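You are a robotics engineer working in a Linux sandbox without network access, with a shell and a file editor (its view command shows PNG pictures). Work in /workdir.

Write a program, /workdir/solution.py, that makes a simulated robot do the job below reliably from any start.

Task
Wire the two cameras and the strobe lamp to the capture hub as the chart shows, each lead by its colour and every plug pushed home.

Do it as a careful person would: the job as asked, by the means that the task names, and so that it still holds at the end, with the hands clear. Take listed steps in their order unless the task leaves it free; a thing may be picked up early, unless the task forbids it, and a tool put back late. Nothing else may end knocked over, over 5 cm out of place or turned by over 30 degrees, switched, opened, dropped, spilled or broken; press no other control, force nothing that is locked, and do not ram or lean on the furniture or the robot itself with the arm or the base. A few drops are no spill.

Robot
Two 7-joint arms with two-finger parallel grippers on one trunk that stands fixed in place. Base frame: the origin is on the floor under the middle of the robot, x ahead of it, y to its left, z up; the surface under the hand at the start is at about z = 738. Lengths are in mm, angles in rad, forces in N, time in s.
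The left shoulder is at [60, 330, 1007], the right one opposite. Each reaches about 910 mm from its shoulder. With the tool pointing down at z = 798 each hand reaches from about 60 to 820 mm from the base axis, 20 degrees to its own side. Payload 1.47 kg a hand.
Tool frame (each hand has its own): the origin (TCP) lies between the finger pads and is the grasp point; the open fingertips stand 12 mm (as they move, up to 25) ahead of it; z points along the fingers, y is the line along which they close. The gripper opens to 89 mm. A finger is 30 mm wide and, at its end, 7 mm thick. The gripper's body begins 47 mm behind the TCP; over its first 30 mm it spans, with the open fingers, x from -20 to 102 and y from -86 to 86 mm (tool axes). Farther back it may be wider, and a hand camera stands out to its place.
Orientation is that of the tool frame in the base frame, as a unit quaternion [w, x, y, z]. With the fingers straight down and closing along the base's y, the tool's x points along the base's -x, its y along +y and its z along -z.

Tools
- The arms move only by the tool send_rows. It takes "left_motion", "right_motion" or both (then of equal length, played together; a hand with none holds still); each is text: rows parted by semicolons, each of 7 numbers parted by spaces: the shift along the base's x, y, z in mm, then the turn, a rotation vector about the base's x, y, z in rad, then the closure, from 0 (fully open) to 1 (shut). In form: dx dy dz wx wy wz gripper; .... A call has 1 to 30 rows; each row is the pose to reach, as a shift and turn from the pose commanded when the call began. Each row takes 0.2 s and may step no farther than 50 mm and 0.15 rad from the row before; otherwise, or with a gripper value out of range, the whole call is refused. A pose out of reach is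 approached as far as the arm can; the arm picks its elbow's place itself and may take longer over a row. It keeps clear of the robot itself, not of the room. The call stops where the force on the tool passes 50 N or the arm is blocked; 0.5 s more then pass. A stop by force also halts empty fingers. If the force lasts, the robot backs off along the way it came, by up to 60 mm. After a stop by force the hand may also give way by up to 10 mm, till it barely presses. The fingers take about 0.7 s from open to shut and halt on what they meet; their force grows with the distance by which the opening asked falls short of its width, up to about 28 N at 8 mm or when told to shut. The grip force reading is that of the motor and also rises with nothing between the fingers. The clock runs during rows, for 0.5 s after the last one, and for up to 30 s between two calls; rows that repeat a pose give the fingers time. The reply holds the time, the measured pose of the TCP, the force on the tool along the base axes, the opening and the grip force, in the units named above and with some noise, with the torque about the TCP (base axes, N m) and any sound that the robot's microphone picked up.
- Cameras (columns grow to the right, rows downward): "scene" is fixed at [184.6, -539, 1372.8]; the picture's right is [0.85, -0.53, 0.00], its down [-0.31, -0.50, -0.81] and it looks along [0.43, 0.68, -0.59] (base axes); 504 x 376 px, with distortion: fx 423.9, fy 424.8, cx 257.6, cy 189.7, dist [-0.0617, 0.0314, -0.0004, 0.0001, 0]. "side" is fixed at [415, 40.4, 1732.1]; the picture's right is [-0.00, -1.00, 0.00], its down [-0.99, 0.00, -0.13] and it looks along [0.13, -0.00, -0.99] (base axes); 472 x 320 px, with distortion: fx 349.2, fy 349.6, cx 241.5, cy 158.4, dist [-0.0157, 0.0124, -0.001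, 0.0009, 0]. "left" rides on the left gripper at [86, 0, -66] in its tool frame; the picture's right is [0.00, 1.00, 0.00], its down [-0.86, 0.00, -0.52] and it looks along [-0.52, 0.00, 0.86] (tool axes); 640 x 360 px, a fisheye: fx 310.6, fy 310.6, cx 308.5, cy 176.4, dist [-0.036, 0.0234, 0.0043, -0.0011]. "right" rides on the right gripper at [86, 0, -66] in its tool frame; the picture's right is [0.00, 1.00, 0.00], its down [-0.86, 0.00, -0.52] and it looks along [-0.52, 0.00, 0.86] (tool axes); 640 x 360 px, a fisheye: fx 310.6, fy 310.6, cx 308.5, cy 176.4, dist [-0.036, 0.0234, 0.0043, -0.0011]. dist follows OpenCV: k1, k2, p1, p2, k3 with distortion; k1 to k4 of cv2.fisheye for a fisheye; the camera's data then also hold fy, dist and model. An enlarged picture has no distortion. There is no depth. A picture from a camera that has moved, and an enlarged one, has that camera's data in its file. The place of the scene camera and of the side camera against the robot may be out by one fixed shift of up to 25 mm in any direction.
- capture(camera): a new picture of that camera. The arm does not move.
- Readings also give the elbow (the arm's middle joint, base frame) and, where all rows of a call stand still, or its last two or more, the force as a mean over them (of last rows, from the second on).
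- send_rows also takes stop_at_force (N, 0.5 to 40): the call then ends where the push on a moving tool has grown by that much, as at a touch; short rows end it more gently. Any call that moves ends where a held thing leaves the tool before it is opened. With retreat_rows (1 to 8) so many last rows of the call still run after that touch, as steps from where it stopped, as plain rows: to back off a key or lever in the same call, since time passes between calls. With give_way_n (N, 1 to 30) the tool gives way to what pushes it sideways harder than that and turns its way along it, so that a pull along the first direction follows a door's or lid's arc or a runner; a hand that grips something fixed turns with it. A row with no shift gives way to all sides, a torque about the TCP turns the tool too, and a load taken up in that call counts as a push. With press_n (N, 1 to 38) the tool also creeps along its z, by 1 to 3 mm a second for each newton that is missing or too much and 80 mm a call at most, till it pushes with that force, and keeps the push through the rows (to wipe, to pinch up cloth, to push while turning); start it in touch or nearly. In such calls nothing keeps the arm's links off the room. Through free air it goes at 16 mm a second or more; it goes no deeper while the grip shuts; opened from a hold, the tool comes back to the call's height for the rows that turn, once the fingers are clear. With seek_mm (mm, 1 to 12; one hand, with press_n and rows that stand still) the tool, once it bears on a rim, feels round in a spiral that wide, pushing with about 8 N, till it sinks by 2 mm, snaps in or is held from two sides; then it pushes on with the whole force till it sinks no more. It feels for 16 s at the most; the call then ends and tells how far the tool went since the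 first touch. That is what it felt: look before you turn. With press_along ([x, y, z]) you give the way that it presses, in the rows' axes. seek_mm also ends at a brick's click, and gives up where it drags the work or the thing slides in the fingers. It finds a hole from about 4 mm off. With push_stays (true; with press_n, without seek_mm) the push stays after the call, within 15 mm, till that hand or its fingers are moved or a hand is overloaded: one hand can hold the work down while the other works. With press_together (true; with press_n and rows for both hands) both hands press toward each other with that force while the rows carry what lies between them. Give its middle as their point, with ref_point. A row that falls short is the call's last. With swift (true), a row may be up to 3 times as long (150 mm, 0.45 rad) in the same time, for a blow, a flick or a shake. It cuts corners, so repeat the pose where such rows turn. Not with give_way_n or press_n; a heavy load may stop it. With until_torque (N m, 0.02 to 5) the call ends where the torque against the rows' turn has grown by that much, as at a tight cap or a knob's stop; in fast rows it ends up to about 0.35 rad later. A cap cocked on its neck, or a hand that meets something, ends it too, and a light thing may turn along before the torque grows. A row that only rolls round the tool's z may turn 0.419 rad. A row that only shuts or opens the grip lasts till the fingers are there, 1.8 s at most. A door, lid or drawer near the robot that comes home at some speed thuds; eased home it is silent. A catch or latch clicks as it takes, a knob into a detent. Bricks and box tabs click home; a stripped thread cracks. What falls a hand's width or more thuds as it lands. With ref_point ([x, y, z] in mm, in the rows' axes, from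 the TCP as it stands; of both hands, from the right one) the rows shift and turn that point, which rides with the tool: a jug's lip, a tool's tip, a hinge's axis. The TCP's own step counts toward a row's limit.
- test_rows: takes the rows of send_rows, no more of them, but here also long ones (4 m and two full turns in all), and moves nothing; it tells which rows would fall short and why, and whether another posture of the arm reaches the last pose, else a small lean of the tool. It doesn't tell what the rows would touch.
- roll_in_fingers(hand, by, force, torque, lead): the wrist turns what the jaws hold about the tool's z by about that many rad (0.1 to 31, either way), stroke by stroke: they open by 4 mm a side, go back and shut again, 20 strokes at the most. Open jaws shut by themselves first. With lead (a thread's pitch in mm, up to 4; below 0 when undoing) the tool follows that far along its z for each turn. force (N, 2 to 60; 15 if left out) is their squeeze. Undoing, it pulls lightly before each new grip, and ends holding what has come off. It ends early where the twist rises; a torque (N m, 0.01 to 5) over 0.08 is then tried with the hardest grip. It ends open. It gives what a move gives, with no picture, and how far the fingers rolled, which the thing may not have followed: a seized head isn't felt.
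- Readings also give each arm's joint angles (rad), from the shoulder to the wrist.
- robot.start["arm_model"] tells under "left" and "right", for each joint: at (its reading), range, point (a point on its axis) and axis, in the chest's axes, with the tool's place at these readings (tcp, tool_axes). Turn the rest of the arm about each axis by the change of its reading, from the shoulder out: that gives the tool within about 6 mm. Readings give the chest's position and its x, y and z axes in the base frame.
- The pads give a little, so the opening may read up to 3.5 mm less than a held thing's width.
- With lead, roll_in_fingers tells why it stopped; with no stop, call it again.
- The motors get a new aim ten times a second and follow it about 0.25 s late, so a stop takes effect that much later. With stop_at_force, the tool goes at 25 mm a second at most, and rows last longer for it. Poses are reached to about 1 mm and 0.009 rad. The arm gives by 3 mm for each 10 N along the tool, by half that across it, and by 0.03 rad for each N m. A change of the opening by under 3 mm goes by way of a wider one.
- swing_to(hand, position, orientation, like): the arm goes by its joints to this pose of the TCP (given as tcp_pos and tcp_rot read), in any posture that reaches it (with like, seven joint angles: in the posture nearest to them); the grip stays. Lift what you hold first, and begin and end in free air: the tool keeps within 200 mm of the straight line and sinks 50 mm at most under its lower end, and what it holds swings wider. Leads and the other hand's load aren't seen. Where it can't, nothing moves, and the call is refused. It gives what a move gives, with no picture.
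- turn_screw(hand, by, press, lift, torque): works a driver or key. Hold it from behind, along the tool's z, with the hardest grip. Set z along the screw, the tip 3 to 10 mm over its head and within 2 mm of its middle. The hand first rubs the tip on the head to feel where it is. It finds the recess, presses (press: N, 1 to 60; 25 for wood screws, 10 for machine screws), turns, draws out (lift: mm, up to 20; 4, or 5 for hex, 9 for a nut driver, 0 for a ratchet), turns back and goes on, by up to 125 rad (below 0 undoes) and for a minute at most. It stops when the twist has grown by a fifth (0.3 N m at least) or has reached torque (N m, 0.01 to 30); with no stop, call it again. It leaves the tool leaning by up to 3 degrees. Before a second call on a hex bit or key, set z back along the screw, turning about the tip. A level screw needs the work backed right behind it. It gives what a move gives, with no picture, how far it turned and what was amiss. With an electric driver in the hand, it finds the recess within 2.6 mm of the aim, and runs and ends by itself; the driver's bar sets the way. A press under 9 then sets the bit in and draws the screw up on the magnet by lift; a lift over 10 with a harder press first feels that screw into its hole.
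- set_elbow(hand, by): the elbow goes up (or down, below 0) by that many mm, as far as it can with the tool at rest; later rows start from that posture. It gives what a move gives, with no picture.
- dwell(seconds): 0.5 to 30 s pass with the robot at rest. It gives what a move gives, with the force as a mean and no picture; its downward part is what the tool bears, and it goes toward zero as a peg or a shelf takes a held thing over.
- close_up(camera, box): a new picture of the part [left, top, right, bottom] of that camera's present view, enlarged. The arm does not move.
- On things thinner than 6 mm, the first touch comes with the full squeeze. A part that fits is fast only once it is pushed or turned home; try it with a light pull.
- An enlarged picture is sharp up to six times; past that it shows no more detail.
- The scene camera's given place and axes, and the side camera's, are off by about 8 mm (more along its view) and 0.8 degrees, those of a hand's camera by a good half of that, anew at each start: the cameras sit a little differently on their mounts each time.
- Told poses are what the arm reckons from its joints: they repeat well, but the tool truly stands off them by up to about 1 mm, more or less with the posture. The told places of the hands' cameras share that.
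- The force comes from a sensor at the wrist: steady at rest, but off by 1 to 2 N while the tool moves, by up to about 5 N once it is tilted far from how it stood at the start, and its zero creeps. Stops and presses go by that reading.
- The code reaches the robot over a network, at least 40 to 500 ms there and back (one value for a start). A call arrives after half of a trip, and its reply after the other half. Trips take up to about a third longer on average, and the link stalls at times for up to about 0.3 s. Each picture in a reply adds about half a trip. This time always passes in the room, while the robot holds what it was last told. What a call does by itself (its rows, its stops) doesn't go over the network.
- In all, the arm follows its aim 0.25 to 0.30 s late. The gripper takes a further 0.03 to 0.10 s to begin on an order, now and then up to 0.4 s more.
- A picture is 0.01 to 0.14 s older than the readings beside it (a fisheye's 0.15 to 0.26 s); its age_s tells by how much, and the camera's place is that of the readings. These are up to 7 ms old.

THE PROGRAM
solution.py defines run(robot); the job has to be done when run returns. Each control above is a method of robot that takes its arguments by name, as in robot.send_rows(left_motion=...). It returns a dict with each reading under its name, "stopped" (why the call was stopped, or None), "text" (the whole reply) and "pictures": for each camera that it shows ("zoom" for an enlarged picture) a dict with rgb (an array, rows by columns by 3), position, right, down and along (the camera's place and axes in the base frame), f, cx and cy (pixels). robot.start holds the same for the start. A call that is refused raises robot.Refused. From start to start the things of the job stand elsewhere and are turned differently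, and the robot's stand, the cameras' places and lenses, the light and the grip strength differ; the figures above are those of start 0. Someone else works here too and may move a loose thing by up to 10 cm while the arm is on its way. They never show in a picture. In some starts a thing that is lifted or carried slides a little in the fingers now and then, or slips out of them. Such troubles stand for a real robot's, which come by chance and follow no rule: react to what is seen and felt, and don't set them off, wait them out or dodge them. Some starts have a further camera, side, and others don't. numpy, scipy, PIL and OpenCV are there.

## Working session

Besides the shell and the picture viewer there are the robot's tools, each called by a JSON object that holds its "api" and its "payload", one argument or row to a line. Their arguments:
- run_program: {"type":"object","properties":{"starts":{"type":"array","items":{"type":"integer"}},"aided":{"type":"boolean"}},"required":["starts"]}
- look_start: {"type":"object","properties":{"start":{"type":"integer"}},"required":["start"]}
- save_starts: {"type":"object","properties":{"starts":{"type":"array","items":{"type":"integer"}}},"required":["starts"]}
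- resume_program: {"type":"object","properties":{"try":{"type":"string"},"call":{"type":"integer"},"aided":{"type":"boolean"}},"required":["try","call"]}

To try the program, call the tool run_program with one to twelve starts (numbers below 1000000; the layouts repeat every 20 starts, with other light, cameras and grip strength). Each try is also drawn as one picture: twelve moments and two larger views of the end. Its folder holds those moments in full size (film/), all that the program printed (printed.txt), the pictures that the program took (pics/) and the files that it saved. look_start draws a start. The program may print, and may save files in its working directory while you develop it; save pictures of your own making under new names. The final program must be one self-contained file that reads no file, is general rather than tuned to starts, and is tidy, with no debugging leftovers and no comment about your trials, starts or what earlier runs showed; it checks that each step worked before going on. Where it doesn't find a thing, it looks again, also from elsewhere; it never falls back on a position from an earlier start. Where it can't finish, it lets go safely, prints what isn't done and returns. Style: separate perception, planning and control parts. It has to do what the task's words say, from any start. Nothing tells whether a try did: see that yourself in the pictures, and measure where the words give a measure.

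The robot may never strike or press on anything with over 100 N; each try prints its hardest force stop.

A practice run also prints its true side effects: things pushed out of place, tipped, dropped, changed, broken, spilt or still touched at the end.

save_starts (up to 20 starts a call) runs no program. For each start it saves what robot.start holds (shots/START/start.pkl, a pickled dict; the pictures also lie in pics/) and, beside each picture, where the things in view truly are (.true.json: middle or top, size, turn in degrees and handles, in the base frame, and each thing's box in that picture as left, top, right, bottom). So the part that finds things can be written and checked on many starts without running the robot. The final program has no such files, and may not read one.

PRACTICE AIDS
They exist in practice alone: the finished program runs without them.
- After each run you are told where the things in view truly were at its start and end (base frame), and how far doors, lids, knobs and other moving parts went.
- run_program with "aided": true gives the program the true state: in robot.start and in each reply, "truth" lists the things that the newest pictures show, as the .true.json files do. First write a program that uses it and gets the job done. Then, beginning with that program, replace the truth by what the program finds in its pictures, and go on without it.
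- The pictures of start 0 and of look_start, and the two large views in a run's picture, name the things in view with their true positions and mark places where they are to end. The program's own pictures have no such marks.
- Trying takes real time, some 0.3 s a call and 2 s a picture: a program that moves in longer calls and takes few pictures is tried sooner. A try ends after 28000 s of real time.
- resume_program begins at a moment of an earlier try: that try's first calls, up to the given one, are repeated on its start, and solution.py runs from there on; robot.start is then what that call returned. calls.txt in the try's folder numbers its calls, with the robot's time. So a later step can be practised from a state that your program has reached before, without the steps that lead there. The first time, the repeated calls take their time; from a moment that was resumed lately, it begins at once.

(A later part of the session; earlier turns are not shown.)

View /workdir/runs/018_start12/film.png

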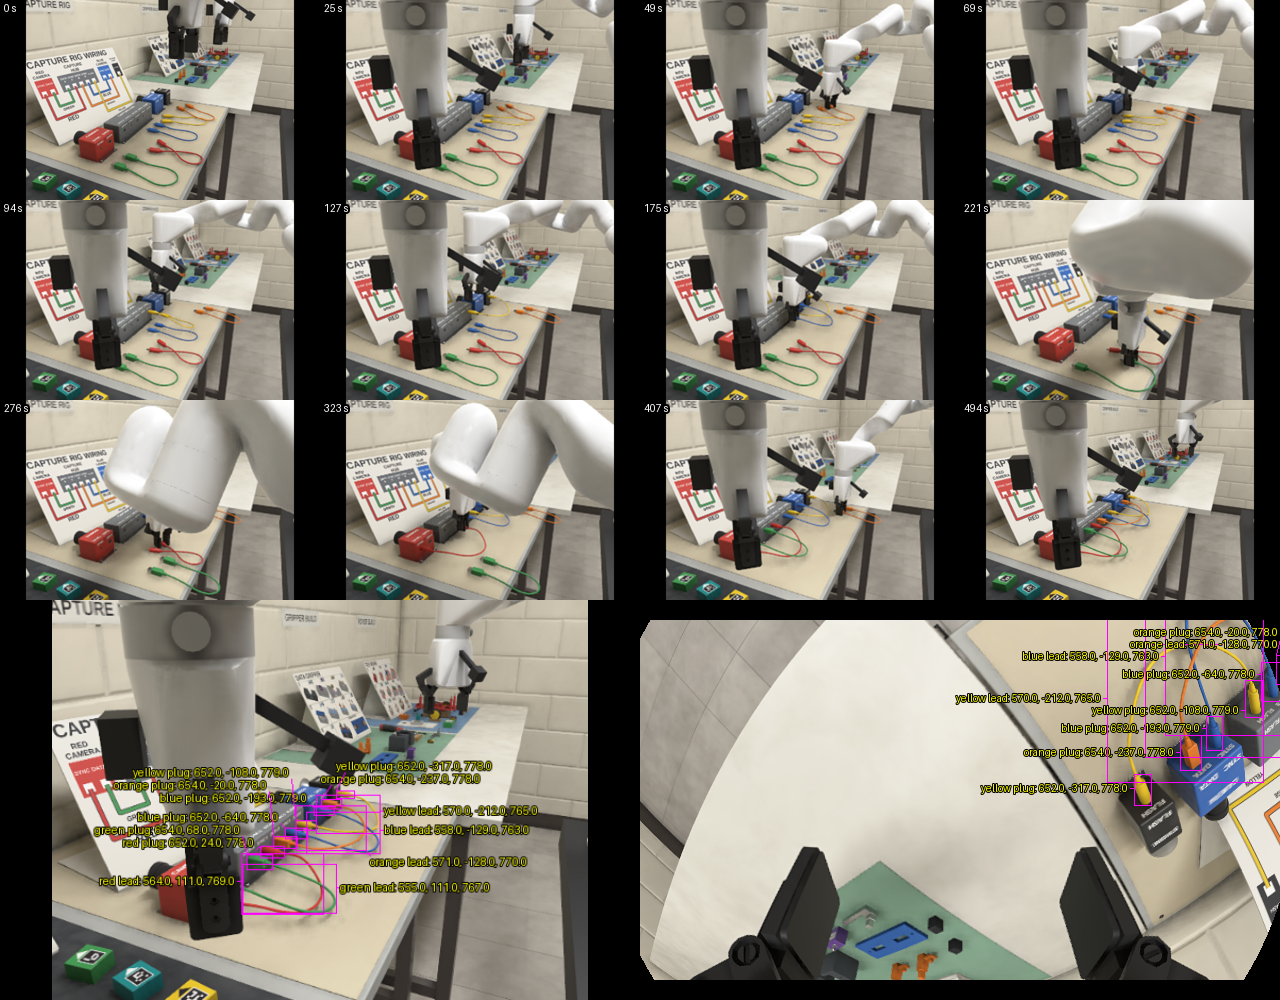

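{"api": "run_program", "payload": {
  "starts": [108,110,111,113,114,116,117,109,115,105,118,119]
}}

```text
start 108: the program ran to its end; ended at 507 s after 249 calls; force stops 0; side effects: none; picture: runs/019_start108/film.png
truly, at the start (base frame, mm): red lead middle [452.0, 41.0, 743.0]; red plug middle [525.0, 112.0, 747.0], turned -60.0 degrees; red plug middle [550.0, 66.0, 747.0], turned -61.0 degrees; green lead middle [422.0, 232.0, 743.0]; green plug middle [523.0, 214.0, 747.0], turned -115.0 degrees; green plug middle [501.0, 167.0, 747.0], turned -115.0 degrees; blue lead middle [406.0, -12.0, 744.0]; blue plug middle [505.0, 3.0, 748.0], turned -94.0 degrees; blue plug middle [501.0, -49.0, 747.0], turned -98.0 degrees; orange lead middle [458.0, -210.0, 743.0]; orange plug middle [561.0, -200.0, 747.0], turned -99.0 degrees; orange plug middle [552.0, -252.0, 747.0], turned -99.0 degrees; yellow lead middle [431.0, -105.0, 743.0]; yellow plug middle [532.0, -93.0, 747.0], turned -98.0 degrees; yellow plug middle [525.0, -144.0, 747.0], turned -98.0 degrees; marker block middle [514.0, 405.0, 752.0], turned -96.0 degrees
truly, at the end (base frame, mm): red lead middle [513.0, 160.0, 761.0]; red plug middle [602.0, 247.0, 778.0], turned -90.0 degrees; red plug middle [602.0, 74.0, 778.0], turned -91.0 degrees; green lead middle [506.0, 161.0, 764.0]; green plug middle [604.0, 203.0, 778.0], turned -90.0 degrees; green plug middle [604.0, 118.0, 779.0], turned -90.0 degrees; blue lead middle [508.0, -79.0, 764.0]; blue plug middle [602.0, -14.0, 778.0], turned -90.0 degrees; blue plug middle [602.0, -143.0, 778.0], turned -90.0 degrees; orange lead middle [521.0, -78.0, 770.0]; orange plug middle [604.0, 30.0, 778.0], turned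 -90.0 degrees; orange plug middle [604.0, -187.0, 778.0], turned -90.0 degrees; yellow lead middle [520.0, -163.0, 764.0]; yellow plug middle [602.0, -58.0, 778.0], turned -88.0 degrees; yellow plug middle [602.0, -267.0, 778.0], turned -90.0 degrees; marker block middle [459.0, 505.0, 752.0], turned -6.0 degrees
all ten plugs are home

start 110: the program ran to its end; ended at 524 s after 258 calls; force stops 0; side effects: none; picture: runs/019_start110/film.png
truly, at the start (base frame, mm): red lead middle [440.0, 139.0, 743.0]; red plug middle [533.0, 179.0, 747.0], turned -81.0 degrees; red plug middle [541.0, 128.0, 747.0], turned -81.0 degrees; green lead middle [415.0, 271.0, 743.0]; green plug middle [518.0, 275.0, 747.0], turned -102.0 degrees; green plug middle [507.0, 225.0, 747.0], turned -102.0 degrees; blue lead middle [409.0, 21.0, 743.0]; blue plug middle [506.0, 48.0, 747.0], turned -89.0 degrees; blue plug middle [507.0, -3.0, 747.0], turned -89.0 degrees; orange lead middle [402.0, -169.0, 743.0]; orange plug middle [504.0, -151.0, 747.0], turned -95.0 degrees; orange plug middle [500.0, -203.0, 747.0], turned -95.0 degrees; yellow lead middle [452.0, -61.0, 743.0]; yellow plug middle [553.0, -54.0, 747.0], turned -101.0 degrees; yellow plug middle [543.0, -105.0, 747.0], turned -101.0 degrees; marker block middle [514.0, 455.0, 752.0], turned -96.0 degrees
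truly, at the end (base frame, mm): red lead middle [514.0, 210.0, 761.0]; red plug middle [602.0, 297.0, 778.0], turned -90.0 degrees; red plug middle [602.0, 124.0, 778.0], turned -91.0 degrees; green lead middle [506.0, 211.0, 763.0]; green plug middle [604.0, 253.0, 778.0], turned -90.0 degrees; green plug middle [604.0, 168.0, 778.0], turned -90.0 degrees; blue lead middle [508.0, -28.0, 764.0]; blue plug middle [602.0, 36.0, 778.0], turned -90.0 degrees; blue plug middle [602.0, -93.0, 779.0], turned -90.0 degrees; orange lead middle [521.0, -28.0, 770.0]; orange plug middle [604.0, 80.0, 778.0], turned -90.0 degrees; orange plug middle [604.0, -136.0, 778.0], turned -90.0 degrees; yellow lead middle [520.0, -112.0, 766.0]; yellow plug middle [602.0, -8.0, 778.0], turned -90.0 degrees; yellow plug middle [602.0, -217.0, 778.0], turned -90.0 degrees; marker block middle [514.0, 455.0, 752.0], turned -96.0 degrees
all ten plugs are home

start 111: the program ran to its end; ended at 546 s after 253 calls; force stops 0; side effects: none; picture: runs/019_start111/film.png
truly, at the start (base frame, mm): red lead middle [480.0, 98.0, 743.0]; red plug middle [578.0, 127.0, 747.0], turned -88.0 degrees; red plug middle [578.0, 75.0, 747.0], turned -89.0 degrees; green lead middle [495.0, 182.0, 743.0]; green plug middle [578.0, 242.0, 747.0], turned -69.0 degrees; green plug middle [598.0, 194.0, 747.0], turned -69.0 degrees; blue lead middle [462.0, -21.0, 743.0]; blue plug middle [557.0, 13.0, 747.0], turned -85.0 degrees; blue plug middle [561.0, -39.0, 747.0], turned -85.0 degrees; orange lead middle [501.0, -285.0, 743.0]; orange plug middle [582.0, -221.0, 747.0], turned -66.0 degrees; orange plug middle [603.0, -268.0, 747.0], turned -66.0 degrees; yellow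 lead middle [505.0, -128.0, 743.0]; yellow plug middle [597.0, -85.0, 747.0], turned -80.0 degrees; yellow plug middle [606.0, -136.0, 747.0], turned -80.0 degrees; marker block middle [564.0, 405.0, 752.0], turned -96.0 degrees
truly, at the end (base frame, mm): red lead middle [564.0, 160.0, 761.0]; red plug middle [652.0, 247.0, 778.0], turned -90.0 degrees; red plug middle [652.0, 75.0, 778.0], turned -91.0 degrees; green lead middle [556.0, 160.0, 763.0]; green plug middle [654.0, 203.0, 778.0], turned -90.0 degrees; green plug middle [654.0, 118.0, 778.0], turned -90.0 degrees; blue lead middle [559.0, -79.0, 761.0]; blue plug middle [652.0, -14.0, 778.0], turned -90.0 degrees; blue plug middle [652.0, -143.0, 778.0], turned -90.0 degrees; orange lead middle [571.0, -78.0, 769.0]; orange plug middle [654.0, 30.0, 778.0], turned -90.0 degrees; orange plug middle [654.0, -186.0, 778.0], turned -90.0 degrees; yellow lead middle [570.0, -162.0, 764.0]; yellow plug middle [652.0, -58.0, 778.0], turned -89.0 degrees; yellow plug middle [652.0, -267.0, 778.0], turned -91.0 degrees; marker block middle [509.0, 505.0, 752.0], turned -6.0 degrees
all ten plugs are home

start 113: the program ran to its end; ended at 545 s after 259 calls; force stops 0; side effects: none; picture: runs/019_start113/film.png
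truly, at the start (base frame, mm): red lead middle [450.0, 185.0, 743.0]; red plug middle [551.0, 176.0, 747.0], turned -110.0 degrees; red plug middle [534.0, 127.0, 747.0], turned -110.0 degrees; green lead middle [404.0, 269.0, 743.0]; green plug middle [507.0, 276.0, 747.0], turned -100.0 degrees; green plug middle [498.0, 225.0, 747.0], turned -100.0 degrees; blue lead middle [437.0, 44.0, 743.0]; blue plug middle [530.0, 84.0, 747.0], turned -82.0 degrees; blue plug middle [538.0, 33.0, 747.0], turned -82.0 degrees; orange lead middle [419.0, -191.0, 743.0]; orange plug middle [513.0, -149.0, 747.0], turned -81.0 degrees; orange plug middle [522.0, -200.0, 747.0], turned -81.0 degrees; yellow lead middle [410.0, -57.0, 743.0]; yellow plug middle [509.0, -36.0, 747.0], turned -93.0 degrees; yellow plug middle [507.0, -87.0, 747.0], turned -93.0 degrees; marker block middle [514.0, 455.0, 752.0], turned -96.0 degrees
truly, at the end (base frame, mm): red lead middle [513.0, 210.0, 762.0]; red plug middle [602.0, 297.0, 778.0], turned -90.0 degrees; red plug middle [602.0, 124.0, 778.0], turned -91.0 degrees; green lead middle [506.0, 210.0, 763.0]; green plug middle [604.0, 253.0, 778.0], turned -90.0 degrees; green plug middle [604.0, 168.0, 778.0], turned -90.0 degrees; blue lead middle [508.0, -29.0, 763.0]; blue plug middle [602.0, 36.0, 778.0], turned -90.0 degrees; blue plug middle [602.0, -93.0, 778.0], turned -90.0 degrees; orange lead middle [521.0, -28.0, 770.0]; orange plug middle [604.0, 80.0, 778.0], turned -89.0 degrees; orange plug middle [604.0, -137.0, 779.0], turned -90.0 degrees; yellow lead middle [520.0, -112.0, 765.0]; yellow plug middle [602.0, -8.0, 778.0], turned -90.0 degrees; yellow plug middle [602.0, -217.0, 778.0], turned -90.0 degrees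; marker block middle [514.0, 455.0, 752.0], turned -96.0 degrees
all ten plugs are home

start 114: the program ran to its end; ended at 493 s after 279 calls; force stops 0; side effects: none; picture: runs/019_start114/film.png
truly, at the start (base frame, mm): red lead middle [460.0, 150.0, 743.0]; red plug middle [561.0, 154.0, 747.0], turned -102.0 degrees; red plug middle [551.0, 104.0, 747.0], turned -102.0 degrees; green lead middle [420.0, 256.0, 743.0]; green plug middle [523.0, 265.0, 747.0], turned -100.0 degrees; green plug middle [514.0, 213.0, 747.0], turned -100.0 degrees; blue lead middle [412.0, 41.0, 743.0]; blue plug middle [513.0, 54.0, 747.0], turned -97.0 degrees; blue plug middle [506.0, 3.0, 747.0], turned -99.0 degrees; orange lead middle [422.0, -171.0, 743.0]; orange plug middle [524.0, -182.0, 747.0], turned -111.0 degrees; orange plug middle [506.0, -231.0, 747.0], turned -111.0 degrees; yellow lead middle [468.0, -38.0, 743.0]; yellow plug middle [569.0, -49.0, 747.0], turned -111.0 degrees; yellow plug middle [550.0, -97.0, 747.0], turned -111.0 degrees; marker block middle [514.0, 455.0, 752.0], turned -96.0 degrees
truly, at the end (base frame, mm): red lead middle [514.0, 210.0, 761.0]; red plug middle [602.0, 297.0, 778.0], turned -90.0 degrees; red plug middle [602.0, 124.0, 778.0], turned -90.0 degrees; green lead middle [506.0, 211.0, 763.0]; green plug middle [604.0, 253.0, 778.0], turned -90.0 degrees; green plug middle [604.0, 168.0, 778.0], turned -90.0 degrees; blue lead middle [508.0, -29.0, 764.0]; blue plug middle [602.0, 36.0, 778.0], turned -90.0 degrees; blue plug middle [602.0, -93.0, 778.0], turned -90.0 degrees; orange lead middle [521.0, -28.0, 770.0]; orange plug middle [604.0, 80.0, 778.0], turned -90.0 degrees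; orange plug middle [604.0, -137.0, 778.0], turned -90.0 degrees; yellow lead middle [520.0, -112.0, 765.0]; yellow plug middle [602.0, -8.0, 779.0], turned -89.0 degrees; yellow plug middle [602.0, -217.0, 778.0], turned -90.0 degrees; marker block middle [514.0, 455.0, 752.0], turned -96.0 degrees
all ten plugs are home

start 116: the program ran to its end; ended at 461 s after 254 calls; force stops 0; side effects: none; picture: runs/019_start116/film.png
truly, at the start (base frame, mm): red lead middle [425.0, -19.0, 744.0]; red plug middle [522.0, 5.0, 748.0], turned -87.0 degrees; red plug middle [523.0, -38.0, 747.0], turned -88.0 degrees; green lead middle [464.0, 52.0, 743.0]; green plug middle [547.0, 112.0, 747.0], turned -68.0 degrees; green plug middle [566.0, 64.0, 747.0], turned -68.0 degrees; blue lead middle [447.0, -120.0, 744.0]; blue plug middle [547.0, -82.0, 747.0], turned -82.0 degrees; blue plug middle [542.0, -135.0, 747.0], turned -83.0 degrees; orange lead middle [386.0, -312.0, 743.0]; orange plug middle [489.0, -308.0, 747.0], turned -103.0 degrees; orange plug middle [478.0, -359.0, 747.0], turned -103.0 degrees; yellow lead middle [405.0, -188.0, 745.0]; yellow plug middle [494.0, -186.0, 747.0], turned -109.0 degrees; yellow plug middle [506.0, -232.0, 747.0], turned -101.0 degrees; marker block middle [514.0, 305.0, 752.0], turned -96.0 degrees
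truly, at the end (base frame, mm): red lead middle [513.0, 60.0, 762.0]; red plug middle [602.0, 147.0, 778.0], turned -90.0 degrees; red plug middle [602.0, -26.0, 778.0], turned -91.0 degrees; green lead middle [506.0, 60.0, 764.0]; green plug middle [604.0, 103.0, 778.0], turned -90.0 degrees; green plug middle [604.0, 18.0, 779.0], turned -90.0 degrees; blue lead middle [509.0, -181.0, 761.0]; blue plug middle [602.0, -114.0, 779.0], turned -90.0 degrees; blue plug middle [601.0, -243.0, 779.0], turned -89.0 degrees; orange lead middle [521.0, -178.0, 770.0]; orange plug middle [604.0, -70.0, 778.0], turned -90.0 degrees; orange plug middle [604.0, -286.0, 778.0], turned -91.0 degrees; yellow lead middle [519.0, -261.0, 767.0]; yellow plug middle [602.0, -158.0, 778.0], turned -90.0 degrees; yellow plug middle [602.0, -367.0, 778.0], turned -90.0 degrees; marker block middle [459.0, 405.0, 752.0], turned -6.0 degrees
all ten plugs are home

start 117: the program ran to its end; ended at 515 s after 247 calls; force stops 0; side effects: none; picture: runs/019_start117/film.png
truly, at the start (base frame, mm): red lead middle [475.0, 162.0, 743.0]; red plug middle [575.0, 175.0, 747.0], turned -98.0 degrees; red plug middle [568.0, 123.0, 747.0], turned -98.0 degrees; green lead middle [502.0, 289.0, 743.0]; green plug middle [604.0, 274.0, 747.0], turned -113.0 degrees; green plug middle [584.0, 226.0, 747.0], turned -113.0 degrees; blue lead middle [493.0, 60.0, 743.0]; blue plug middle [592.0, 81.0, 747.0], turned -93.0 degrees; blue plug middle [590.0, 29.0, 747.0], turned -93.0 degrees; orange lead middle [464.0, -204.0, 743.0]; orange plug middle [559.0, -163.0, 747.0], turned -81.0 degrees; orange plug middle [567.0, -215.0, 747.0], turned -81.0 degrees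; yellow lead middle [440.0, -84.0, 743.0]; yellow plug middle [525.0, -28.0, 747.0], turned -71.0 degrees; yellow plug middle [541.0, -76.0, 747.0], turned -71.0 degrees; marker block middle [564.0, 455.0, 752.0], turned -96.0 degrees
truly, at the end (base frame, mm): red lead middle [564.0, 210.0, 760.0]; red plug middle [652.0, 297.0, 778.0], turned -90.0 degrees; red plug middle [652.0, 124.0, 778.0], turned -91.0 degrees; green lead middle [556.0, 211.0, 762.0]; green plug middle [654.0, 253.0, 778.0], turned -90.0 degrees; green plug middle [654.0, 168.0, 778.0], turned -90.0 degrees; blue lead middle [559.0, -29.0, 762.0]; blue plug middle [652.0, 36.0, 779.0], turned -90.0 degrees; blue plug middle [652.0, -93.0, 778.0], turned -90.0 degrees; orange lead middle [571.0, -28.0, 769.0]; orange plug middle [654.0, 80.0, 778.0], turned -90.0 degrees; orange plug middle [654.0, -136.0, 778.0], turned -90.0 degrees; yellow lead middle [570.0, -112.0, 763.0]; yellow plug middle [652.0, -8.0, 778.0], turned -89.0 degrees; yellow plug middle [652.0, -217.0, 778.0], turned -90.0 degrees; marker block middle [564.0, 455.0, 752.0], turned -96.0 degrees
all ten plugs are home

start 109: the program ran to its end; ended at 642 s after 295 calls; force stops 0; side effects: none; picture: runs/019_start109/film.png
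truly, at the start (base frame, mm): red lead middle [385.0, 131.0, 744.0]; red plug middle [484.0, 133.0, 747.0], turned -104.0 degrees; red plug middle [476.0, 81.0, 747.0], turned -104.0 degrees; green lead middle [368.0, 198.0, 744.0]; green plug middle [455.0, 255.0, 747.0], turned -70.0 degrees; green plug middle [470.0, 205.0, 747.0], turned -71.0 degrees; blue lead middle [366.0, -16.0, 743.0]; blue plug middle [457.0, 27.0, 747.0], turned -79.0 degrees; blue plug middle [467.0, -24.0, 747.0], turned -79.0 degrees; orange lead middle [363.0, -241.0, 743.0]; orange plug middle [453.0, -191.0, 747.0], turned -75.0 degrees; orange plug middle [466.0, -241.0, 747.0], turned -75.0 degrees; yellow lead middle [339.0, -96.0, 743.0]; yellow plug middle [437.0, -68.0, 747.0], turned -89.0 degrees; yellow plug middle [438.0, -120.0, 747.0], turned -89.0 degrees; marker block middle [464.0, 405.0, 752.0], turned -96.0 degrees
truly, at the end (base frame, mm): red lead middle [463.0, 160.0, 761.0]; red plug middle [552.0, 247.0, 778.0], turned -89.0 degrees; red plug middle [552.0, 75.0, 778.0], turned -91.0 degrees; green lead middle [456.0, 160.0, 763.0]; green plug middle [554.0, 203.0, 778.0], turned -90.0 degrees; green plug middle [554.0, 118.0, 778.0], turned -90.0 degrees; blue lead middle [458.0, -79.0, 763.0]; blue plug middle [552.0, -14.0, 778.0], turned -90.0 degrees; blue plug middle [552.0, -143.0, 778.0], turned -90.0 degrees; orange lead middle [471.0, -78.0, 770.0]; orange plug middle [554.0, 30.0, 778.0], turned -89.0 degrees; orange plug middle [554.0, -186.0, 779.0], turned -90.0 degrees; yellow lead middle [470.0, -162.0, 764.0]; yellow plug middle [552.0, -58.0, 779.0], turned -89.0 degrees; yellow plug middle [552.0, -267.0, 778.0], turned -90.0 degrees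; marker block middle [464.0, 405.0, 752.0], turned -96.0 degrees
all ten plugs are home

start 115: the program ran to its end; ended at 483 s after 247 calls; force stops 0; side effects: none; picture: runs/019_start115/film.png
truly, at the start (base frame, mm): red lead middle [447.0, 71.0, 743.0]; red plug middle [544.0, 101.0, 747.0], turned -87.0 degrees; red plug middle [546.0, 50.0, 747.0], turned -87.0 degrees; green lead middle [466.0, 241.0, 743.0]; green plug middle [569.0, 244.0, 747.0], turned -103.0 degrees; green plug middle [557.0, 193.0, 747.0], turned -103.0 degrees; blue lead middle [457.0, -34.0, 744.0]; blue plug middle [559.0, 2.0, 747.0], turned -84.0 degrees; blue plug middle [548.0, -48.0, 747.0], turned -79.0 degrees; orange lead middle [478.0, -243.0, 743.0]; orange plug middle [579.0, -224.0, 747.0], turned -94.0 degrees; orange plug middle [575.0, -276.0, 747.0], turned -94.0 degrees; yellow lead middle [488.0, -103.0, 744.0]; yellow plug middle [589.0, -107.0, 747.0], turned -104.0 degrees; yellow plug middle [577.0, -147.0, 747.0], turned -103.0 degrees; marker block middle [564.0, 405.0, 752.0], turned -96.0 degrees
truly, at the end (base frame, mm): red lead middle [564.0, 160.0, 760.0]; red plug middle [652.0, 247.0, 778.0], turned -90.0 degrees; red plug middle [652.0, 74.0, 778.0], turned -90.0 degrees; green lead middle [556.0, 161.0, 762.0]; green plug middle [654.0, 203.0, 778.0], turned -90.0 degrees; green plug middle [654.0, 118.0, 778.0], turned -90.0 degrees; blue lead middle [559.0, -79.0, 759.0]; blue plug middle [652.0, -14.0, 778.0], turned -90.0 degrees; blue plug middle [652.0, -143.0, 777.0], turned -90.0 degrees; orange lead middle [572.0, -78.0, 767.0]; orange plug middle [654.0, 30.0, 778.0], turned -90.0 degrees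; orange plug middle [654.0, -186.0, 778.0], turned -90.0 degrees; yellow lead middle [570.0, -161.0, 760.0]; yellow plug middle [652.0, -58.0, 777.0], turned -88.0 degrees; yellow plug middle [652.0, -266.0, 778.0], turned -91.0 degrees; marker block middle [509.0, 505.0, 752.0], turned -6.0 degrees
all ten plugs are home

start 105: the program ran to its end; ended at 496 s after 274 calls; force stops 0; side effects: none; picture: runs/019_start105/film.png
truly, at the start (base frame, mm): red lead middle [500.0, 44.0, 744.0]; red plug middle [575.0, 111.0, 747.0], turned -62.0 degrees; red plug middle [600.0, 66.0, 747.0], turned -64.0 degrees; green lead middle [476.0, 183.0, 743.0]; green plug middle [567.0, 232.0, 747.0], turned -76.0 degrees; green plug middle [579.0, 181.0, 747.0], turned -76.0 degrees; blue lead middle [507.0, -9.0, 744.0]; blue plug middle [603.0, 22.0, 748.0], turned -89.0 degrees; blue plug middle [607.0, -33.0, 747.0], turned -88.0 degrees; orange lead middle [463.0, -216.0, 743.0]; orange plug middle [566.0, -223.0, 747.0], turned -109.0 degrees; orange plug middle [549.0, -272.0, 747.0], turned -109.0 degrees; yellow lead middle [500.0, -120.0, 743.0]; yellow plug middle [599.0, -98.0, 747.0], turned -92.0 degrees; yellow plug middle [597.0, -150.0, 747.0], turned -92.0 degrees; marker block middle [564.0, 405.0, 752.0], turned -96.0 degrees
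truly, at the end (base frame, mm): red lead middle [582.0, 129.0, 770.0]; red plug middle [652.0, 247.0, 778.0], turned -90.0 degrees; red plug middle [652.0, 74.0, 778.0], turned -89.0 degrees; green lead middle [555.0, 161.0, 769.0]; green plug middle [654.0, 203.0, 779.0], turned -90.0 degrees; green plug middle [654.0, 118.0, 778.0], turned -90.0 degrees; blue lead middle [582.0, -39.0, 769.0]; blue plug middle [652.0, -14.0, 778.0], turned -90.0 degrees; blue plug middle [652.0, -142.0, 778.0], turned -92.0 degrees; orange lead middle [571.0, -78.0, 770.0]; orange plug middle [654.0, 30.0, 778.0], turned -90.0 degrees; orange plug middle [654.0, -186.0, 778.0], turned -90.0 degrees; yellow lead middle [570.0, -163.0, 762.0]; yellow plug middle [652.0, -59.0, 778.0], turned -87.0 degrees; yellow plug middle [652.0, -267.0, 778.0], turned -91.0 degrees; marker block middle [509.0, 505.0, 752.0], turned -6.0 degrees
all ten plugs are home

start 118: the program ran to its end; ended at 526 s after 278 calls; force stops 0; side effects: none; picture: runs/019_start118/film.png
truly, at the start (base frame, mm): red lead middle [574.0, 77.0, 747.0]; red plug middle [677.0, 58.0, 749.0], turned -116.0 degrees; red plug middle [640.0, -3.0, 748.0], turned -126.0 degrees; green lead middle [552.0, 98.0, 743.0]; green plug middle [639.0, 154.0, 747.0], turned -71.0 degrees; green plug middle [655.0, 105.0, 747.0], turned -71.0 degrees; blue lead middle [511.0, -65.0, 743.0]; blue plug middle [610.0, -45.0, 747.0], turned -94.0 degrees; blue plug middle [607.0, -97.0, 747.0], turned -94.0 degrees; orange lead middle [483.0, -245.0, 743.0]; orange plug middle [585.0, -231.0, 747.0], turned -97.0 degrees; orange plug middle [579.0, -283.0, 747.0], turned -97.0 degrees; yellow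 lead middle [526.0, -153.0, 743.0]; yellow plug middle [626.0, -138.0, 747.0], turned -96.0 degrees; yellow plug middle [621.0, -189.0, 747.0], turned -96.0 degrees
truly, at the end (base frame, mm): red lead middle [613.0, 110.0, 761.0]; red plug middle [702.0, 197.0, 778.0], turned -90.0 degrees; red plug middle [702.0, 25.0, 778.0], turned -91.0 degrees; green lead middle [606.0, 108.0, 763.0]; green plug middle [704.0, 153.0, 778.0], turned -90.0 degrees; green plug middle [704.0, 68.0, 778.0], turned -90.0 degrees; blue lead middle [608.0, -129.0, 763.0]; blue plug middle [702.0, -64.0, 778.0], turned -90.0 degrees; blue plug middle [702.0, -193.0, 779.0], turned -90.0 degrees; orange lead middle [621.0, -128.0, 770.0]; orange plug middle [704.0, -20.0, 778.0], turned -90.0 degrees; orange plug middle [704.0, -236.0, 778.0], turned -90.0 degrees; yellow lead middle [620.0, -212.0, 765.0]; yellow plug middle [702.0, -108.0, 778.0], turned -90.0 degrees; yellow plug middle [702.0, -317.0, 778.0], turned -90.0 degrees; marker block middle [559.0, 455.0, 752.0], turned -6.0 degrees
the plug did not enter hub DATA A
all ten plugs are home

start 119: the program ran to its end; ended at 554 s after 301 calls; force stops 0; side effects: none; picture: runs/019_start119/film.png
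truly, at the start (base frame, mm): red lead middle [459.0, 23.0, 743.0]; red plug middle [559.0, 39.0, 747.0], turned -96.0 degrees; red plug middle [554.0, -13.0, 747.0], turned -96.0 degrees; green lead middle [463.0, 138.0, 743.0]; green plug middle [563.0, 163.0, 747.0], turned -91.0 degrees; green plug middle [562.0, 111.0, 747.0], turned -91.0 degrees; blue lead middle [452.0, -113.0, 743.0]; blue plug middle [539.0, -63.0, 747.0], turned -75.0 degrees; blue plug middle [553.0, -112.0, 747.0], turned -75.0 degrees; orange lead middle [413.0, -302.0, 743.0]; orange plug middle [514.0, -314.0, 747.0], turned -111.0 degrees; orange plug middle [497.0, -362.0, 747.0], turned -111.0 degrees; yellow lead middle [446.0, -247.0, 745.0]; yellow plug middle [544.0, -197.0, 747.0], turned -74.0 degrees; yellow plug middle [542.0, -263.0, 747.0], turned -81.0 degrees; marker block middle [514.0, 305.0, 752.0], turned -96.0 degrees
truly, at the end (base frame, mm): red lead middle [514.0, 60.0, 761.0]; red plug middle [602.0, 147.0, 778.0], turned -90.0 degrees; red plug middle [602.0, -26.0, 778.0], turned -91.0 degrees; green lead middle [506.0, 62.0, 763.0]; green plug middle [604.0, 103.0, 778.0], turned -90.0 degrees; green plug middle [604.0, 18.0, 778.0], turned -90.0 degrees; blue lead middle [508.0, -179.0, 763.0]; blue plug middle [602.0, -114.0, 778.0], turned -90.0 degrees; blue plug middle [602.0, -243.0, 778.0], turned -90.0 degrees; orange lead middle [521.0, -178.0, 769.0]; orange plug middle [604.0, -70.0, 778.0], turned -89.0 degrees; orange plug middle [604.0, -286.0, 778.0], turned -91.0 degrees; yellow lead middle [520.0, -262.0, 765.0]; yellow plug middle [602.0, -158.0, 778.0], turned -89.0 degrees; yellow plug middle [602.0, -367.0, 778.0], turned -90.0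 degrees; marker block middle [459.0, 405.0, 752.0], turned -6.0 degrees
all ten plugs are home
```

```bash
cd /workdir/dev; mkdir -p v4; cp p1_base.py p2_see.py p3_plan.py p4_act.py dbg.py v4/; cp ../solution.py solution_019.py; sh short.sh $(cd ../runs; ls -d 019_*)
```

```text
== 019_start105: 274 calls; all ten plugs are home
o:+bcDA r(-107,-307,-18°) mv | o:bcDA r(-171,-333,-47°) mv | y:hFL r(-52,-130,-2°) ok | y:sFL r(-52,-186,-23°) ok | b:bcSY r(-43,-64,2°) P21 c13 ok | b:hSYB r(-37,3,32°) P21 c3 ok | g:rcDA l(-87,205,14°) mv | g:hDAA l(-78,155,17°) mv | r:hSYA l(-56,48,54°) ok | r:rcSY l(-85,90,44°) ok | g:hDAA l(-175,152,0°) ok | g:rcDA l(-155,242,73°) ok | o:hDAB r(-151,-251,-9°) ok | o:+bcDA r(-166,-204,-84°) ok [hSYB -1.66 -4.95 -1.88] NOSNAP NOSNAP [hSYB -0.42 -0.4 -1.88] NOSNAP NOSNAP
== 019_start108: 249 calls; all ten plugs are home
o:bcDA r(-53,-284,-9°) mv | y:hFL r(-71,-125,-8°) ok | y:sFL r(-72,-188,-35°) MISS9.7 MISS10.3 SEEK2.1 ok | b:bcSY r(-101,-81,-8°) ok | b:hSYB r(-89,-20,50°) ok | g:hDAA l(-104,130,-25°) mv | g:hDAA l(-160,126,-40°) mv | g:rcDA l(-130,188,-13°) mv | r:hSYA l(-54,45,29°) ok | r:rcSY l(-49,119,21°) ok | g:hDAA l(-172,146,-11°) ok | g:rcDA l(-146,238,70°) ok | o:hDAB r(-158,-238,-5°) ok | o:bcDA r(-169,-205,-82°) P21 c10 ok
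== 019_start109: 295 calls; all ten plugs are home
o:hDAB r(-102,-218,15°) mv | o:hDAB r(-148,-213,29°) mv | o:bcDA r(-91,-267,19°) mv | y:hFL r(-115,-99,1°) ok | y:sFL r(-82,-190,-41°) ok | b:bcSY r(-85,-51,11°) ok | b:hSYB r(-94,2,56°) ok | g:rcDA l(-99,230,20°) mv | g:rcDA l(-143,236,30°) mv | g:+rcDA l(-144,236,30°) P29 c16 mv | g:+rcDA l(-149,233,29°) P21sw c20 mv | r:hSYA l(-75,47,-15°) ok | r:rcSY l(-36,113,4°) ok | g:+hDAA l(-87,186,44°) P21sw c58 ok | g:rcDA l(-145,242,70°) ok | o:hDAB r(-156,-221,10°) ok | o:+bcDA r(-161,-205,-84°) P21 c10 ok
== 019_start110: 258 calls; all ten plugs are home
o:bcDA r(-104,-285,-4°) mv | o:hDAB r(-102,-235,-13°) mv | y:hFL r(-49,-139,-11°) ok | y:sFL r(-58,-194,-28°) ok | b:bcSY r(-95,-84,1°) P21 c2 ok | b:hSYB r(-91,-26,50°) ok | g:hDAA l(-97,141,-13°) mv | g:hDAA l(-159,131,-37°) mv | g:rcDA l(-103,190,-27°) mv | r:hSYA l(-60,50,8°) ok | r:rcSY l(-54,118,20°) ok | g:hDAA l(-168,139,-18°) ok | g:rcDA l(-146,237,69°) ok | o:hDAB r(-165,-236,-2°) ok | o:bcDA r(-169,-204,-86°) P21 c10 ok
== 019_start111: 253 calls; all ten plugs are home
o:hDAB r(-74,-245,24°) mv | o:bcDA r(-135,-293,7°) mv | y:hFL r(-55,-113,10°) ok | y:sFL r(-41,-169,-14°) ok | b:bcSY r(-90,-68,5°) ok | b:hSYB r(-92,-12,53°) ok | g:rcDA l(-76,218,21°) mv | g:rcDA l(-140,245,35°) mv | g:hDAA l(-114,165,10°) mv | r:hSYA l(-73,45,1°) ok | r:rcSY l(-50,122,22°) ok | g:hDAA l(-176,152,-0°) ok | g:rcDA l(-153,236,69°) ok | o:hDAB r(-166,-235,8°) ok | o:bcDA r(-164,-220,-88°) P21 c13 ok
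== 019_start113: 259 calls; all ten plugs are home
o:hDAB r(-91,-227,10°) mv | o:hDAB r(-150,-214,33°) mv | o:bcDA r(-86,-277,18°) mv | y:hFL r(-92,-117,-2°) ok | y:sFL r(-80,-192,-40°) ok | b:bcSY r(-64,-46,8°) ok | b:hSYB r(-72,7,52°) ok | g:+hDAA l(-106,142,-11°) P21sw c57 mv![1.0, 0.1, 3.6] | g:rcDA l(-99,192,-15°) mv | r:hSYA l(-76,46,-14°) ok | r:rcSY l(-73,144,35°) ok | g:hDAA l(-157,140,-15°) P25 c8 ok | g:rcDA l(-146,238,70°) ok | o:hDAB r(-158,-226,10°) ok | o:bcDA r(-166,-212,-87°) P21 c10 ok
== 019_start114: 279 calls; all ten plugs are home
o:+bcDA r(-100,-315,-21°) mv | o:+bcDA r(-159,-380,-50°) mv | o:+hDAB r(-133,-261,-14°) mv | y:hFL r(-32,-135,-21°) ok | y:sFL r(-52,-186,-25°) ok | b:bcSY r(-94,-80,-10°) ok | b:hSYB r(-82,-22,47°) ok | g:hDAA l(-90,131,-10°) mv | g:rcDA l(-108,182,-29°) mv | r:hSYA l(-51,20,-12°) ok | r:rcSY l(-30,78,-6°) P25 c8 ok | g:hDAA l(-164,140,-16°) ok | g:rcDA l(-144,236,71°) ok | o:+hDAB r(-166,-235,-1°) ok | o:bcDA r(-168,-208,-86°) ok [hDAB -0.15 -0.32 -1.24] [hDAA -0.78 -0.33 -1.66]
== 019_start115: 247 calls; all ten plugs are home
o:bcDA r(-79,-308,-4°) mv | y:hFL r(-63,-141,-14°) ok | y:sFL r(-65,-194,-29°) ok | b:+bcSY r(-67,-104,44°) P21sw c129 slid(6,1,-3°) ok | b:hSYB r(-101,-25,52°) ok | g:hDAA l(-96,160,-13°) mv | g:rcDA l(-87,210,-14°) mv | r:+hSYA l(-106,20,2°) ok | r:rcSY l(-55,116,21°) ok | g:hDAA l(-164,135,-17°) ok | g:rcDA l(-145,238,70°) ok | o:hDAB r(-151,-253,-9°) ok | o:bcDA r(-168,-215,-89°) ok
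== 019_start116: 254 calls; all ten plugs are home
o:bcDA r(-126,-292,-13°) mv | o:hDAB r(-115,-240,-10°) mv | y:hFL r(-109,-121,-19°) ok | y:sFL r(-66,-193,-29°) ok | b:+bcSY r(-38,-40,40°) P21 c13 ok | b:hSYB r(-58,-6,49°) ok | g:rcDA l(-58,188,22°) mv | g:hDAA l(-125,143,2°) mv | r:hSYA l(-79,33,2°) ok | r:rcSY l(-39,106,12°) ok | g:hDAA l(-175,152,1°) ok | g:rcDA l(-154,233,71°) ok | o:hDAB r(-165,-236,-3°) ok | o:bcDA r(-170,-208,-88°) ok
== 019_start117: 247 calls; all ten plugs are home
o:hDAB r(-95,-242,9°) mv | o:bcDA r(-88,-293,11°) mv | y:hFL r(-128,-103,19°) ok | y:sFL r(-70,-187,-35°) ok | b:bcSY r(-62,-53,-3°) ok | b:hSYB r(-60,0,46°) ok | g:hDAA l(-72,140,-23°) mv | r:hSYA l(-84,41,-8°) ok | r:rcSY l(-50,117,19°) ok | g:hDAA l(-175,151,-1°) ok | g:+rcDA l(-130,224,63°) P21 c18 ok | o:hDAB r(-157,-225,10°) ok | o:+bcDA r(-162,-208,-85°) P21 c2 ok
== 019_start118: 278 calls; all ten plugs are home
o:bcDA r(-125,-266,-7°) mv | o:hDAB r(-119,-213,-3°) mv | y:hFL r(-75,-121,-6°) ok | y:sFL r(-72,-185,-32°) ok | b:bcSY r(-94,-79,-3°) ok | b:hSYB r(-86,-21,50°) ok | g:rcDA l(-65,178,18°) mv | g:rcDA l(-162,240,50°) mv | g:+hDAA l(-49,124,10°) P21 c25 mv | r:hSYA l(-63,8,-28°) ok | r:rcSY l(-32,100,8°) ok | g:hDAA l(-174,152,-0°) TROUBLE the plug did not enter hub DATA A | g:+hDAA l(-173,152,-0°) P21sw c20 ok | g:rcDA l(-149,239,63°) ok | o:hDAB r(-165,-235,-3°) ok | o:bcDA r(-170,-206,-86°) ok
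== 019_start119: 301 calls; all ten plugs are home
o:+bcDA r(-108,-297,-21°) mv | o:+bcDA r(-171,-317,-36°) mv | o:+bcDA r(-170,-315,-33°) P21sw c20 mv | o:+bcDA r(-172,-314,-32°) P29 c16 mv | y:hFL r(-59,-123,16°) ok | y:sFL r(-54,-197,-28°) ok | b:bcSY r(-49,-38,15°) ok | b:hSYB r(-64,11,50°) ok | g:hDAA l(-41,181,-1°) mv | r:hSYA l(-47,55,-6°) ok | r:rcSY l(-36,114,12°) ok | g:hDAA l(-176,153,-2°) ok | g:rcDA l(-140,236,67°) ok | o:+hDAB r(-99,-247,-17°) C c218 mv | o:+hDAB r(-143,-237,-19°) P25 c8 ok | o:bcDA r(-169,-206,-85°) P21 c10 MISS12.3 NOSNAP ok
```

```bash
cd /workdir/runs; echo 108; grep -n -A16 "study strobe FLASH" 019_start108/log.txt | cut -c1-330; grep rig 019_start108/log.txt; echo 118; grep -B12 -A1 "TROUBLE" 019_start118/log.txt | cut -c1-250; echo 119; grep -A14 "study blue camera DATA" 019_start119/log.txt | tail -15 | cut -c1-250; cat ../dev/ortho.py
```

```text
108
22: study strobe FLASH : right [ -71.6 -188.     7.4] [-34.6   0.8   1.5] 1.0 skew 0.0 back 21.0 p 0.00 open 27 lev 2.0 land None 0.0
23- down [ 0.4 -0.2  0.1] [0.2 0.1 0.1]
24- closed 14.8 [0.1 0.  0.2]
25- carried True 14.8 [0.1 0.3 0.1] [-0.9  0.8  1.1  2.  -0.9  1.  -2.5]
26- held [ 21.    0.  -18.4] [ 20.4  -0.1 -17. ] [ 0.1 -0.4 -0.1] socket [ 0.   0.9 -0.7]
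27-   halt stopped in row 9 (right hand): the force on the tool changed by as muc [-10.7   0.    1.   -0.   -0.   -0. ] [-1.  -0.6  1.5] []
28- guarded [ 9.7  0.1 -0.9] [-1.  -0.6  1.5] False
29- held [ 20.4  -0.1 -17. ] [ 19.9   0.1 -16.3] [0. 1. 0.] socket [-0.   1.3 -0.6]
30-   halt stopped in row 8 (right hand): the force on the tool changed by as muc [-11.2   0.1   0.2   0.    0.    0. ] [-1.3 -0.1  1.1] []
31- guarded [10.3 -0.3 -0.2] [-1.3 -0.1  1.1] False
32-   halt stopped in row 1 (right hand): it sank and bears again, or is held fro [ 9.  -0.2  1.9 -0.   0.  -0. ] [-1.  -0.1  0.5] []
33- sought [ 2.1  0.1 -1. ] [-1.  -0.1  0.5] 98] the right tool went since the first touch: [9.2, -0.3, 2.2] chest position: [0.2, 0.3, 1007.0] chest axes: [[1.0, 0.0, 0.0], [0.0, 1.0, 0.0], [0.0, 0.0, 1.0]] heard: snap stopped in row 1 (right hand): it sank and bears again, or is held from two sides; the commanded pose is now t
34- pushed 0.6 [-21.7  -4.1   8.2] True
35-   seat [-1.3  1.  -0. ] [ 0.3  1.1 -0.1] 1.0
36-inspect strobe FLASH : 1.26 -0.04 None
37-FIND blue [(array([-97., -30.]), -7), (array([-100.,  -81.]), -7)]
38- study blue camera SYNC : right [-101.1  -80.6    7.3] [-7.8  0.6  0.4] 0.94 skew 0.0 back 21.0 p 0.00 open 27 lev 2.0 land None 0.0
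swing right [ 0.7 -0.4 -0.9  2.2 -0.3  1.2 -2.5] [-1.9  0.9  2.   2.2 -0.8  1.5 -2. ]
table right [583.5 -60.2 739.5] [583.2 -59.8 763.9] [-1.6 -1.1  4. ]
rig right [2, 3, 3] [1.7 2.1 0.5] [-0.2 -0.  -0.1] [619.   29.9 777.1] 0.38
 study blue camera DATA : right [ -53.3 -284.     7.8] [-8.9 -0.5  0.2] 1.0 skew 0.0 back 21.0 p 0.00 open 29 lev 2.0 land None 0.0
 study hub FLASH : right [ -71.  -125.1    7.4] [-7.7  0.2 -0. ] 1.0 skew 0.0 back 21.0 p 0.00 open 27 lev 2.0 land None 0.0
 study strobe FLASH : right [ -71.6 -188.     7.4] [-34.6   0.8   1.5] 1.0 skew 0.0 back 21.0 p 0.00 open 27 lev 2.0 land None 0.0
   halt stopped in row 9 (right hand): the force on the tool changed by as muc [-10.7   0.    1.   -0.   -0.   -0. ] [-1.  -0.6  1.5] []
   halt stopped in row 8 (right hand): the force on the tool changed by as muc [-11.2   0.1   0.2   0.    0.    0. ] [-1.3 -0.1  1.1] []
   halt stopped in row 1 (right hand): it sank and bears again, or is held fro [ 9.  -0.2  1.9 -0.   0.  -0. ] [-1.  -0.1  0.5] []
 sought [ 2.1  0.1 -1. ] [-1.  -0.1  0.5] 98] the right tool went since the first touch: [9.2, -0.3, 2.2] chest position: [0.2, 0.3, 1007.0] chest axes: [[1.0, 0.0, 0.0], [0.0, 1.0, 0.0], [0.0, 0.0, 1.0]] heard: snap stopped in row 1 (right hand): it sank and bears again, or is held from two sides; the commanded pose is now the measured one
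 study blue camera SYNC : right [-101.1  -80.6    7.3] [-7.8  0.6  0.4] 0.94 skew 0.0 back 21.0 p 0.00 open 27 lev 2.0 land None 0.0
   halt stopped in row 10 (right hand): the force on the tool changed by as mu [-3.2 -0.4 -0.4 -0.   0.   0. ] [ 2.9  0.  -1.5] []
 study hub SYNC B : right [-89.1 -19.8   7.4] [50.3  0.6 -0.9] 0.99 skew 0.0 back 21.0 p 0.00 open 27 lev 2.0 land None 0.0
rig left [3, 4, 3] [ 0.9  3.7 -1.4] [0.  0.  0.1] [618.7  29.6 777.8] -0.17
swing right [-0.7 -0.3  1.1  2.1  0.3  1.2 -2.9] [-1.3  0.4  2.   2.1 -0.4  1.3 -2.3]
 study hub DATA B : right [-158.1 -237.6    7.5] [-5.1 -0.4 -0. ] 1.0 skew 0.0 back 21.0 p 0.00 open 29 lev 2.0 land None 0.0
 study blue camera DATA : right [-169.  -204.6    8. ] [-82.   -0.4  -0.1] 1.0 skew 0.0 back 21.0 p 0.00 open 24 lev 2.0 land None 10.0
   halt stopped in row 12 (right hand): the force on the tool changed by as mu [-4.2  0.   0.3  0.   0.  -0. ] [ 3.1  0.2 -1. ] []
118
 carried True 14.7 [ 0.6 -0.1  0. ] [-0.5  1.1  1.1  1.4 -1.   1.2 -2.4]
 held [ 21.   -0.  -18.4] [ 19.7  -0.1 -17.4] [ 0.2  0.1 -0.1] socket [ 0.  -0.6  0.4]
 guarded [ 2.1  0.  -0.3] [-9.2  2.5  2.6] False
 pushed -0.72 [-21.9   4.8   7. ] True
   seat [ 0.5 -0.4 -0.1] [ 0.1  0.8 -0.2] 1.0
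inspect red camera SYNC : -0.48 0.17 None
FIND green [(array([-162.,  227.]), 7), (array([-174.,  152.]), 0)]
 study hub DATA A : left [-174.3  151.9    7.2] [-0.1 -0.1  0.1] 1.0 skew 0.0 back 21.0 p 0.00 open 29 lev 2.0 land None 0.0
 down [-0.   0.1  0.1] [ 0.1 -0.4  0. ]
 closed 17.2 [ 0.4 -0.1  0.2]
 carried True 16.8 [ 0.4 -0.2  0. ] [-0.2  1.1  1.   1.2 -1.   1.3 -2.3]
 held [ 21.    0.  -18.4] [ 20.3  -0.  -18. ] [-0.4  7.9  0.7] socket [ 0.  -0.5  0.2]
TROUBLE the plug did not enter hub DATA A
FIND green [(array([-154.,  231.]), 7), (array([-173.,  153.]), 0)]
119
 study blue camera DATA : right [-168.6 -206.1    7.6] [-85.3  -0.4   0. ] 1.0 skew 0.0 back 21.0 p 0.00 open 24 lev 2.0 land None 10.0
 down [ 0.1  0.3 -0.7] [0.8 1.2 1.1]
 closed 16.8 [0.7 1.  0.9]
 carried True 17.2 [0.6 1.4 0.6] [-3.  -0.4  3.1  2.1  0.   0.7 -3.1]
 held [ 21.    0.  -18.4] [ 23.4   0.1 -17.7] [-0.3  0.9 -0.2] socket [ 0.   0.3 -0.2]
   halt stopped in row 10 (right hand): the force on the tool changed by as mu [-13.1   2.9  -1.7  -0.    0.   -0. ] [-1.6  1.3  0.6] []
 guarded [12.3 -2.3  1.6] [-1.6  1.3  0.6] False
 held [ 23.4  -0.  -17.7] [ 23.6   0.3 -18.1] [-0.3  1.4 -0.1] socket [ 0.   0.4 -0.3]
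 guarded [ 3.8 -0.2 -0.3] [-10.3   0.1   5.9] False
 pushed 0.9 [-9.7 -0.5  4.7] False
 pushed -0.8 [-15.1  -1.    7.8] True
   halt None [-5.8  1.7 -1.  -0.  -0.  -0. ] [0.2 1.3 0.6] []
   seat [-0.3  0.5 -0.4] [-0.8 -1.1 -1.2] 1.0
inspect blue camera DATA : 0.28 -0.92 None
   halt None [ 0.6 83.5  0.8 -0.   0.  -0. ] [0.6 1.4 0.4] ['right hand out of reach, approached as far as the arm can: row 1 (row 1: joint 3, 7 at its end (1 is at the shoulder); short by 42.0 mm and 0.017 rad)']
from off import *
L={0:(668,80),1:(568,80),2:(568,28),3:(718,80),4:(718,-70),5:(668,28),6:(668,28),7:(568,-70),8:(618,28),9:(568,28),10:(618,80),11:(668,28),12:(668,-20),13:(618,80),14:(618,80),15:(668,28),16:(618,-70),17:(668,80),18:(718,-20),19:(618,-70)}
def tile(f,px=1.3):
    face,hub=L[int(re.search(r'start(\d+)',f).group(1))%20]
    v=View(load(f))
    c=np.clip(v.told.at[1],hub-130,hub+70)
    im=v.sample(v.rgb,level_grid(np.arange(face+30,face-270,-px),np.arange(c+235,c-235,-px),747.))
    im=np.uint8(im).copy()
    for x in (-100,-150,-200): cv2.line(im,(0,int((30-x)/px)),(8,int((30-x)/px)),(255,0,255),1)
    for y in range(-300,301,100): cv2.putText(im,str(y),(int((c+235-hub-y)/px)-8,10),0,0.3,(255,255,255),1)
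    cv2.putText(im,f.split('/')[-3][4:]+' '+os.path.basename(f)[:3],(5,im.shape[0]-6),0,0.45,(255,0,255),1); return im
def surveys(run):
    fs=sorted(glob.glob(f'/workdir/runs/{run}/pics/*_right.png')+glob.glob(f'/workdir/runs/{run}/pics/*_left.png'))
    return [f for f in fs if not os.path.basename(f).startswith('000')]
if __name__=='__main__':
    T=[]
    for a in sys.argv[1:]:
        run,_,sl=a.partition('@')
        fs=surveys(run)
        T+=[tile(f) for f in (eval(f'fs[{sl}]') if ':' in sl else [fs[i] for i in eval(f'[{sl}]')] if sl else fs)]
    save(T,4)
```

```bash
cd /workdir/dev; python3 ortho.py 019_start105@0:20
```

```text
(no output)
```

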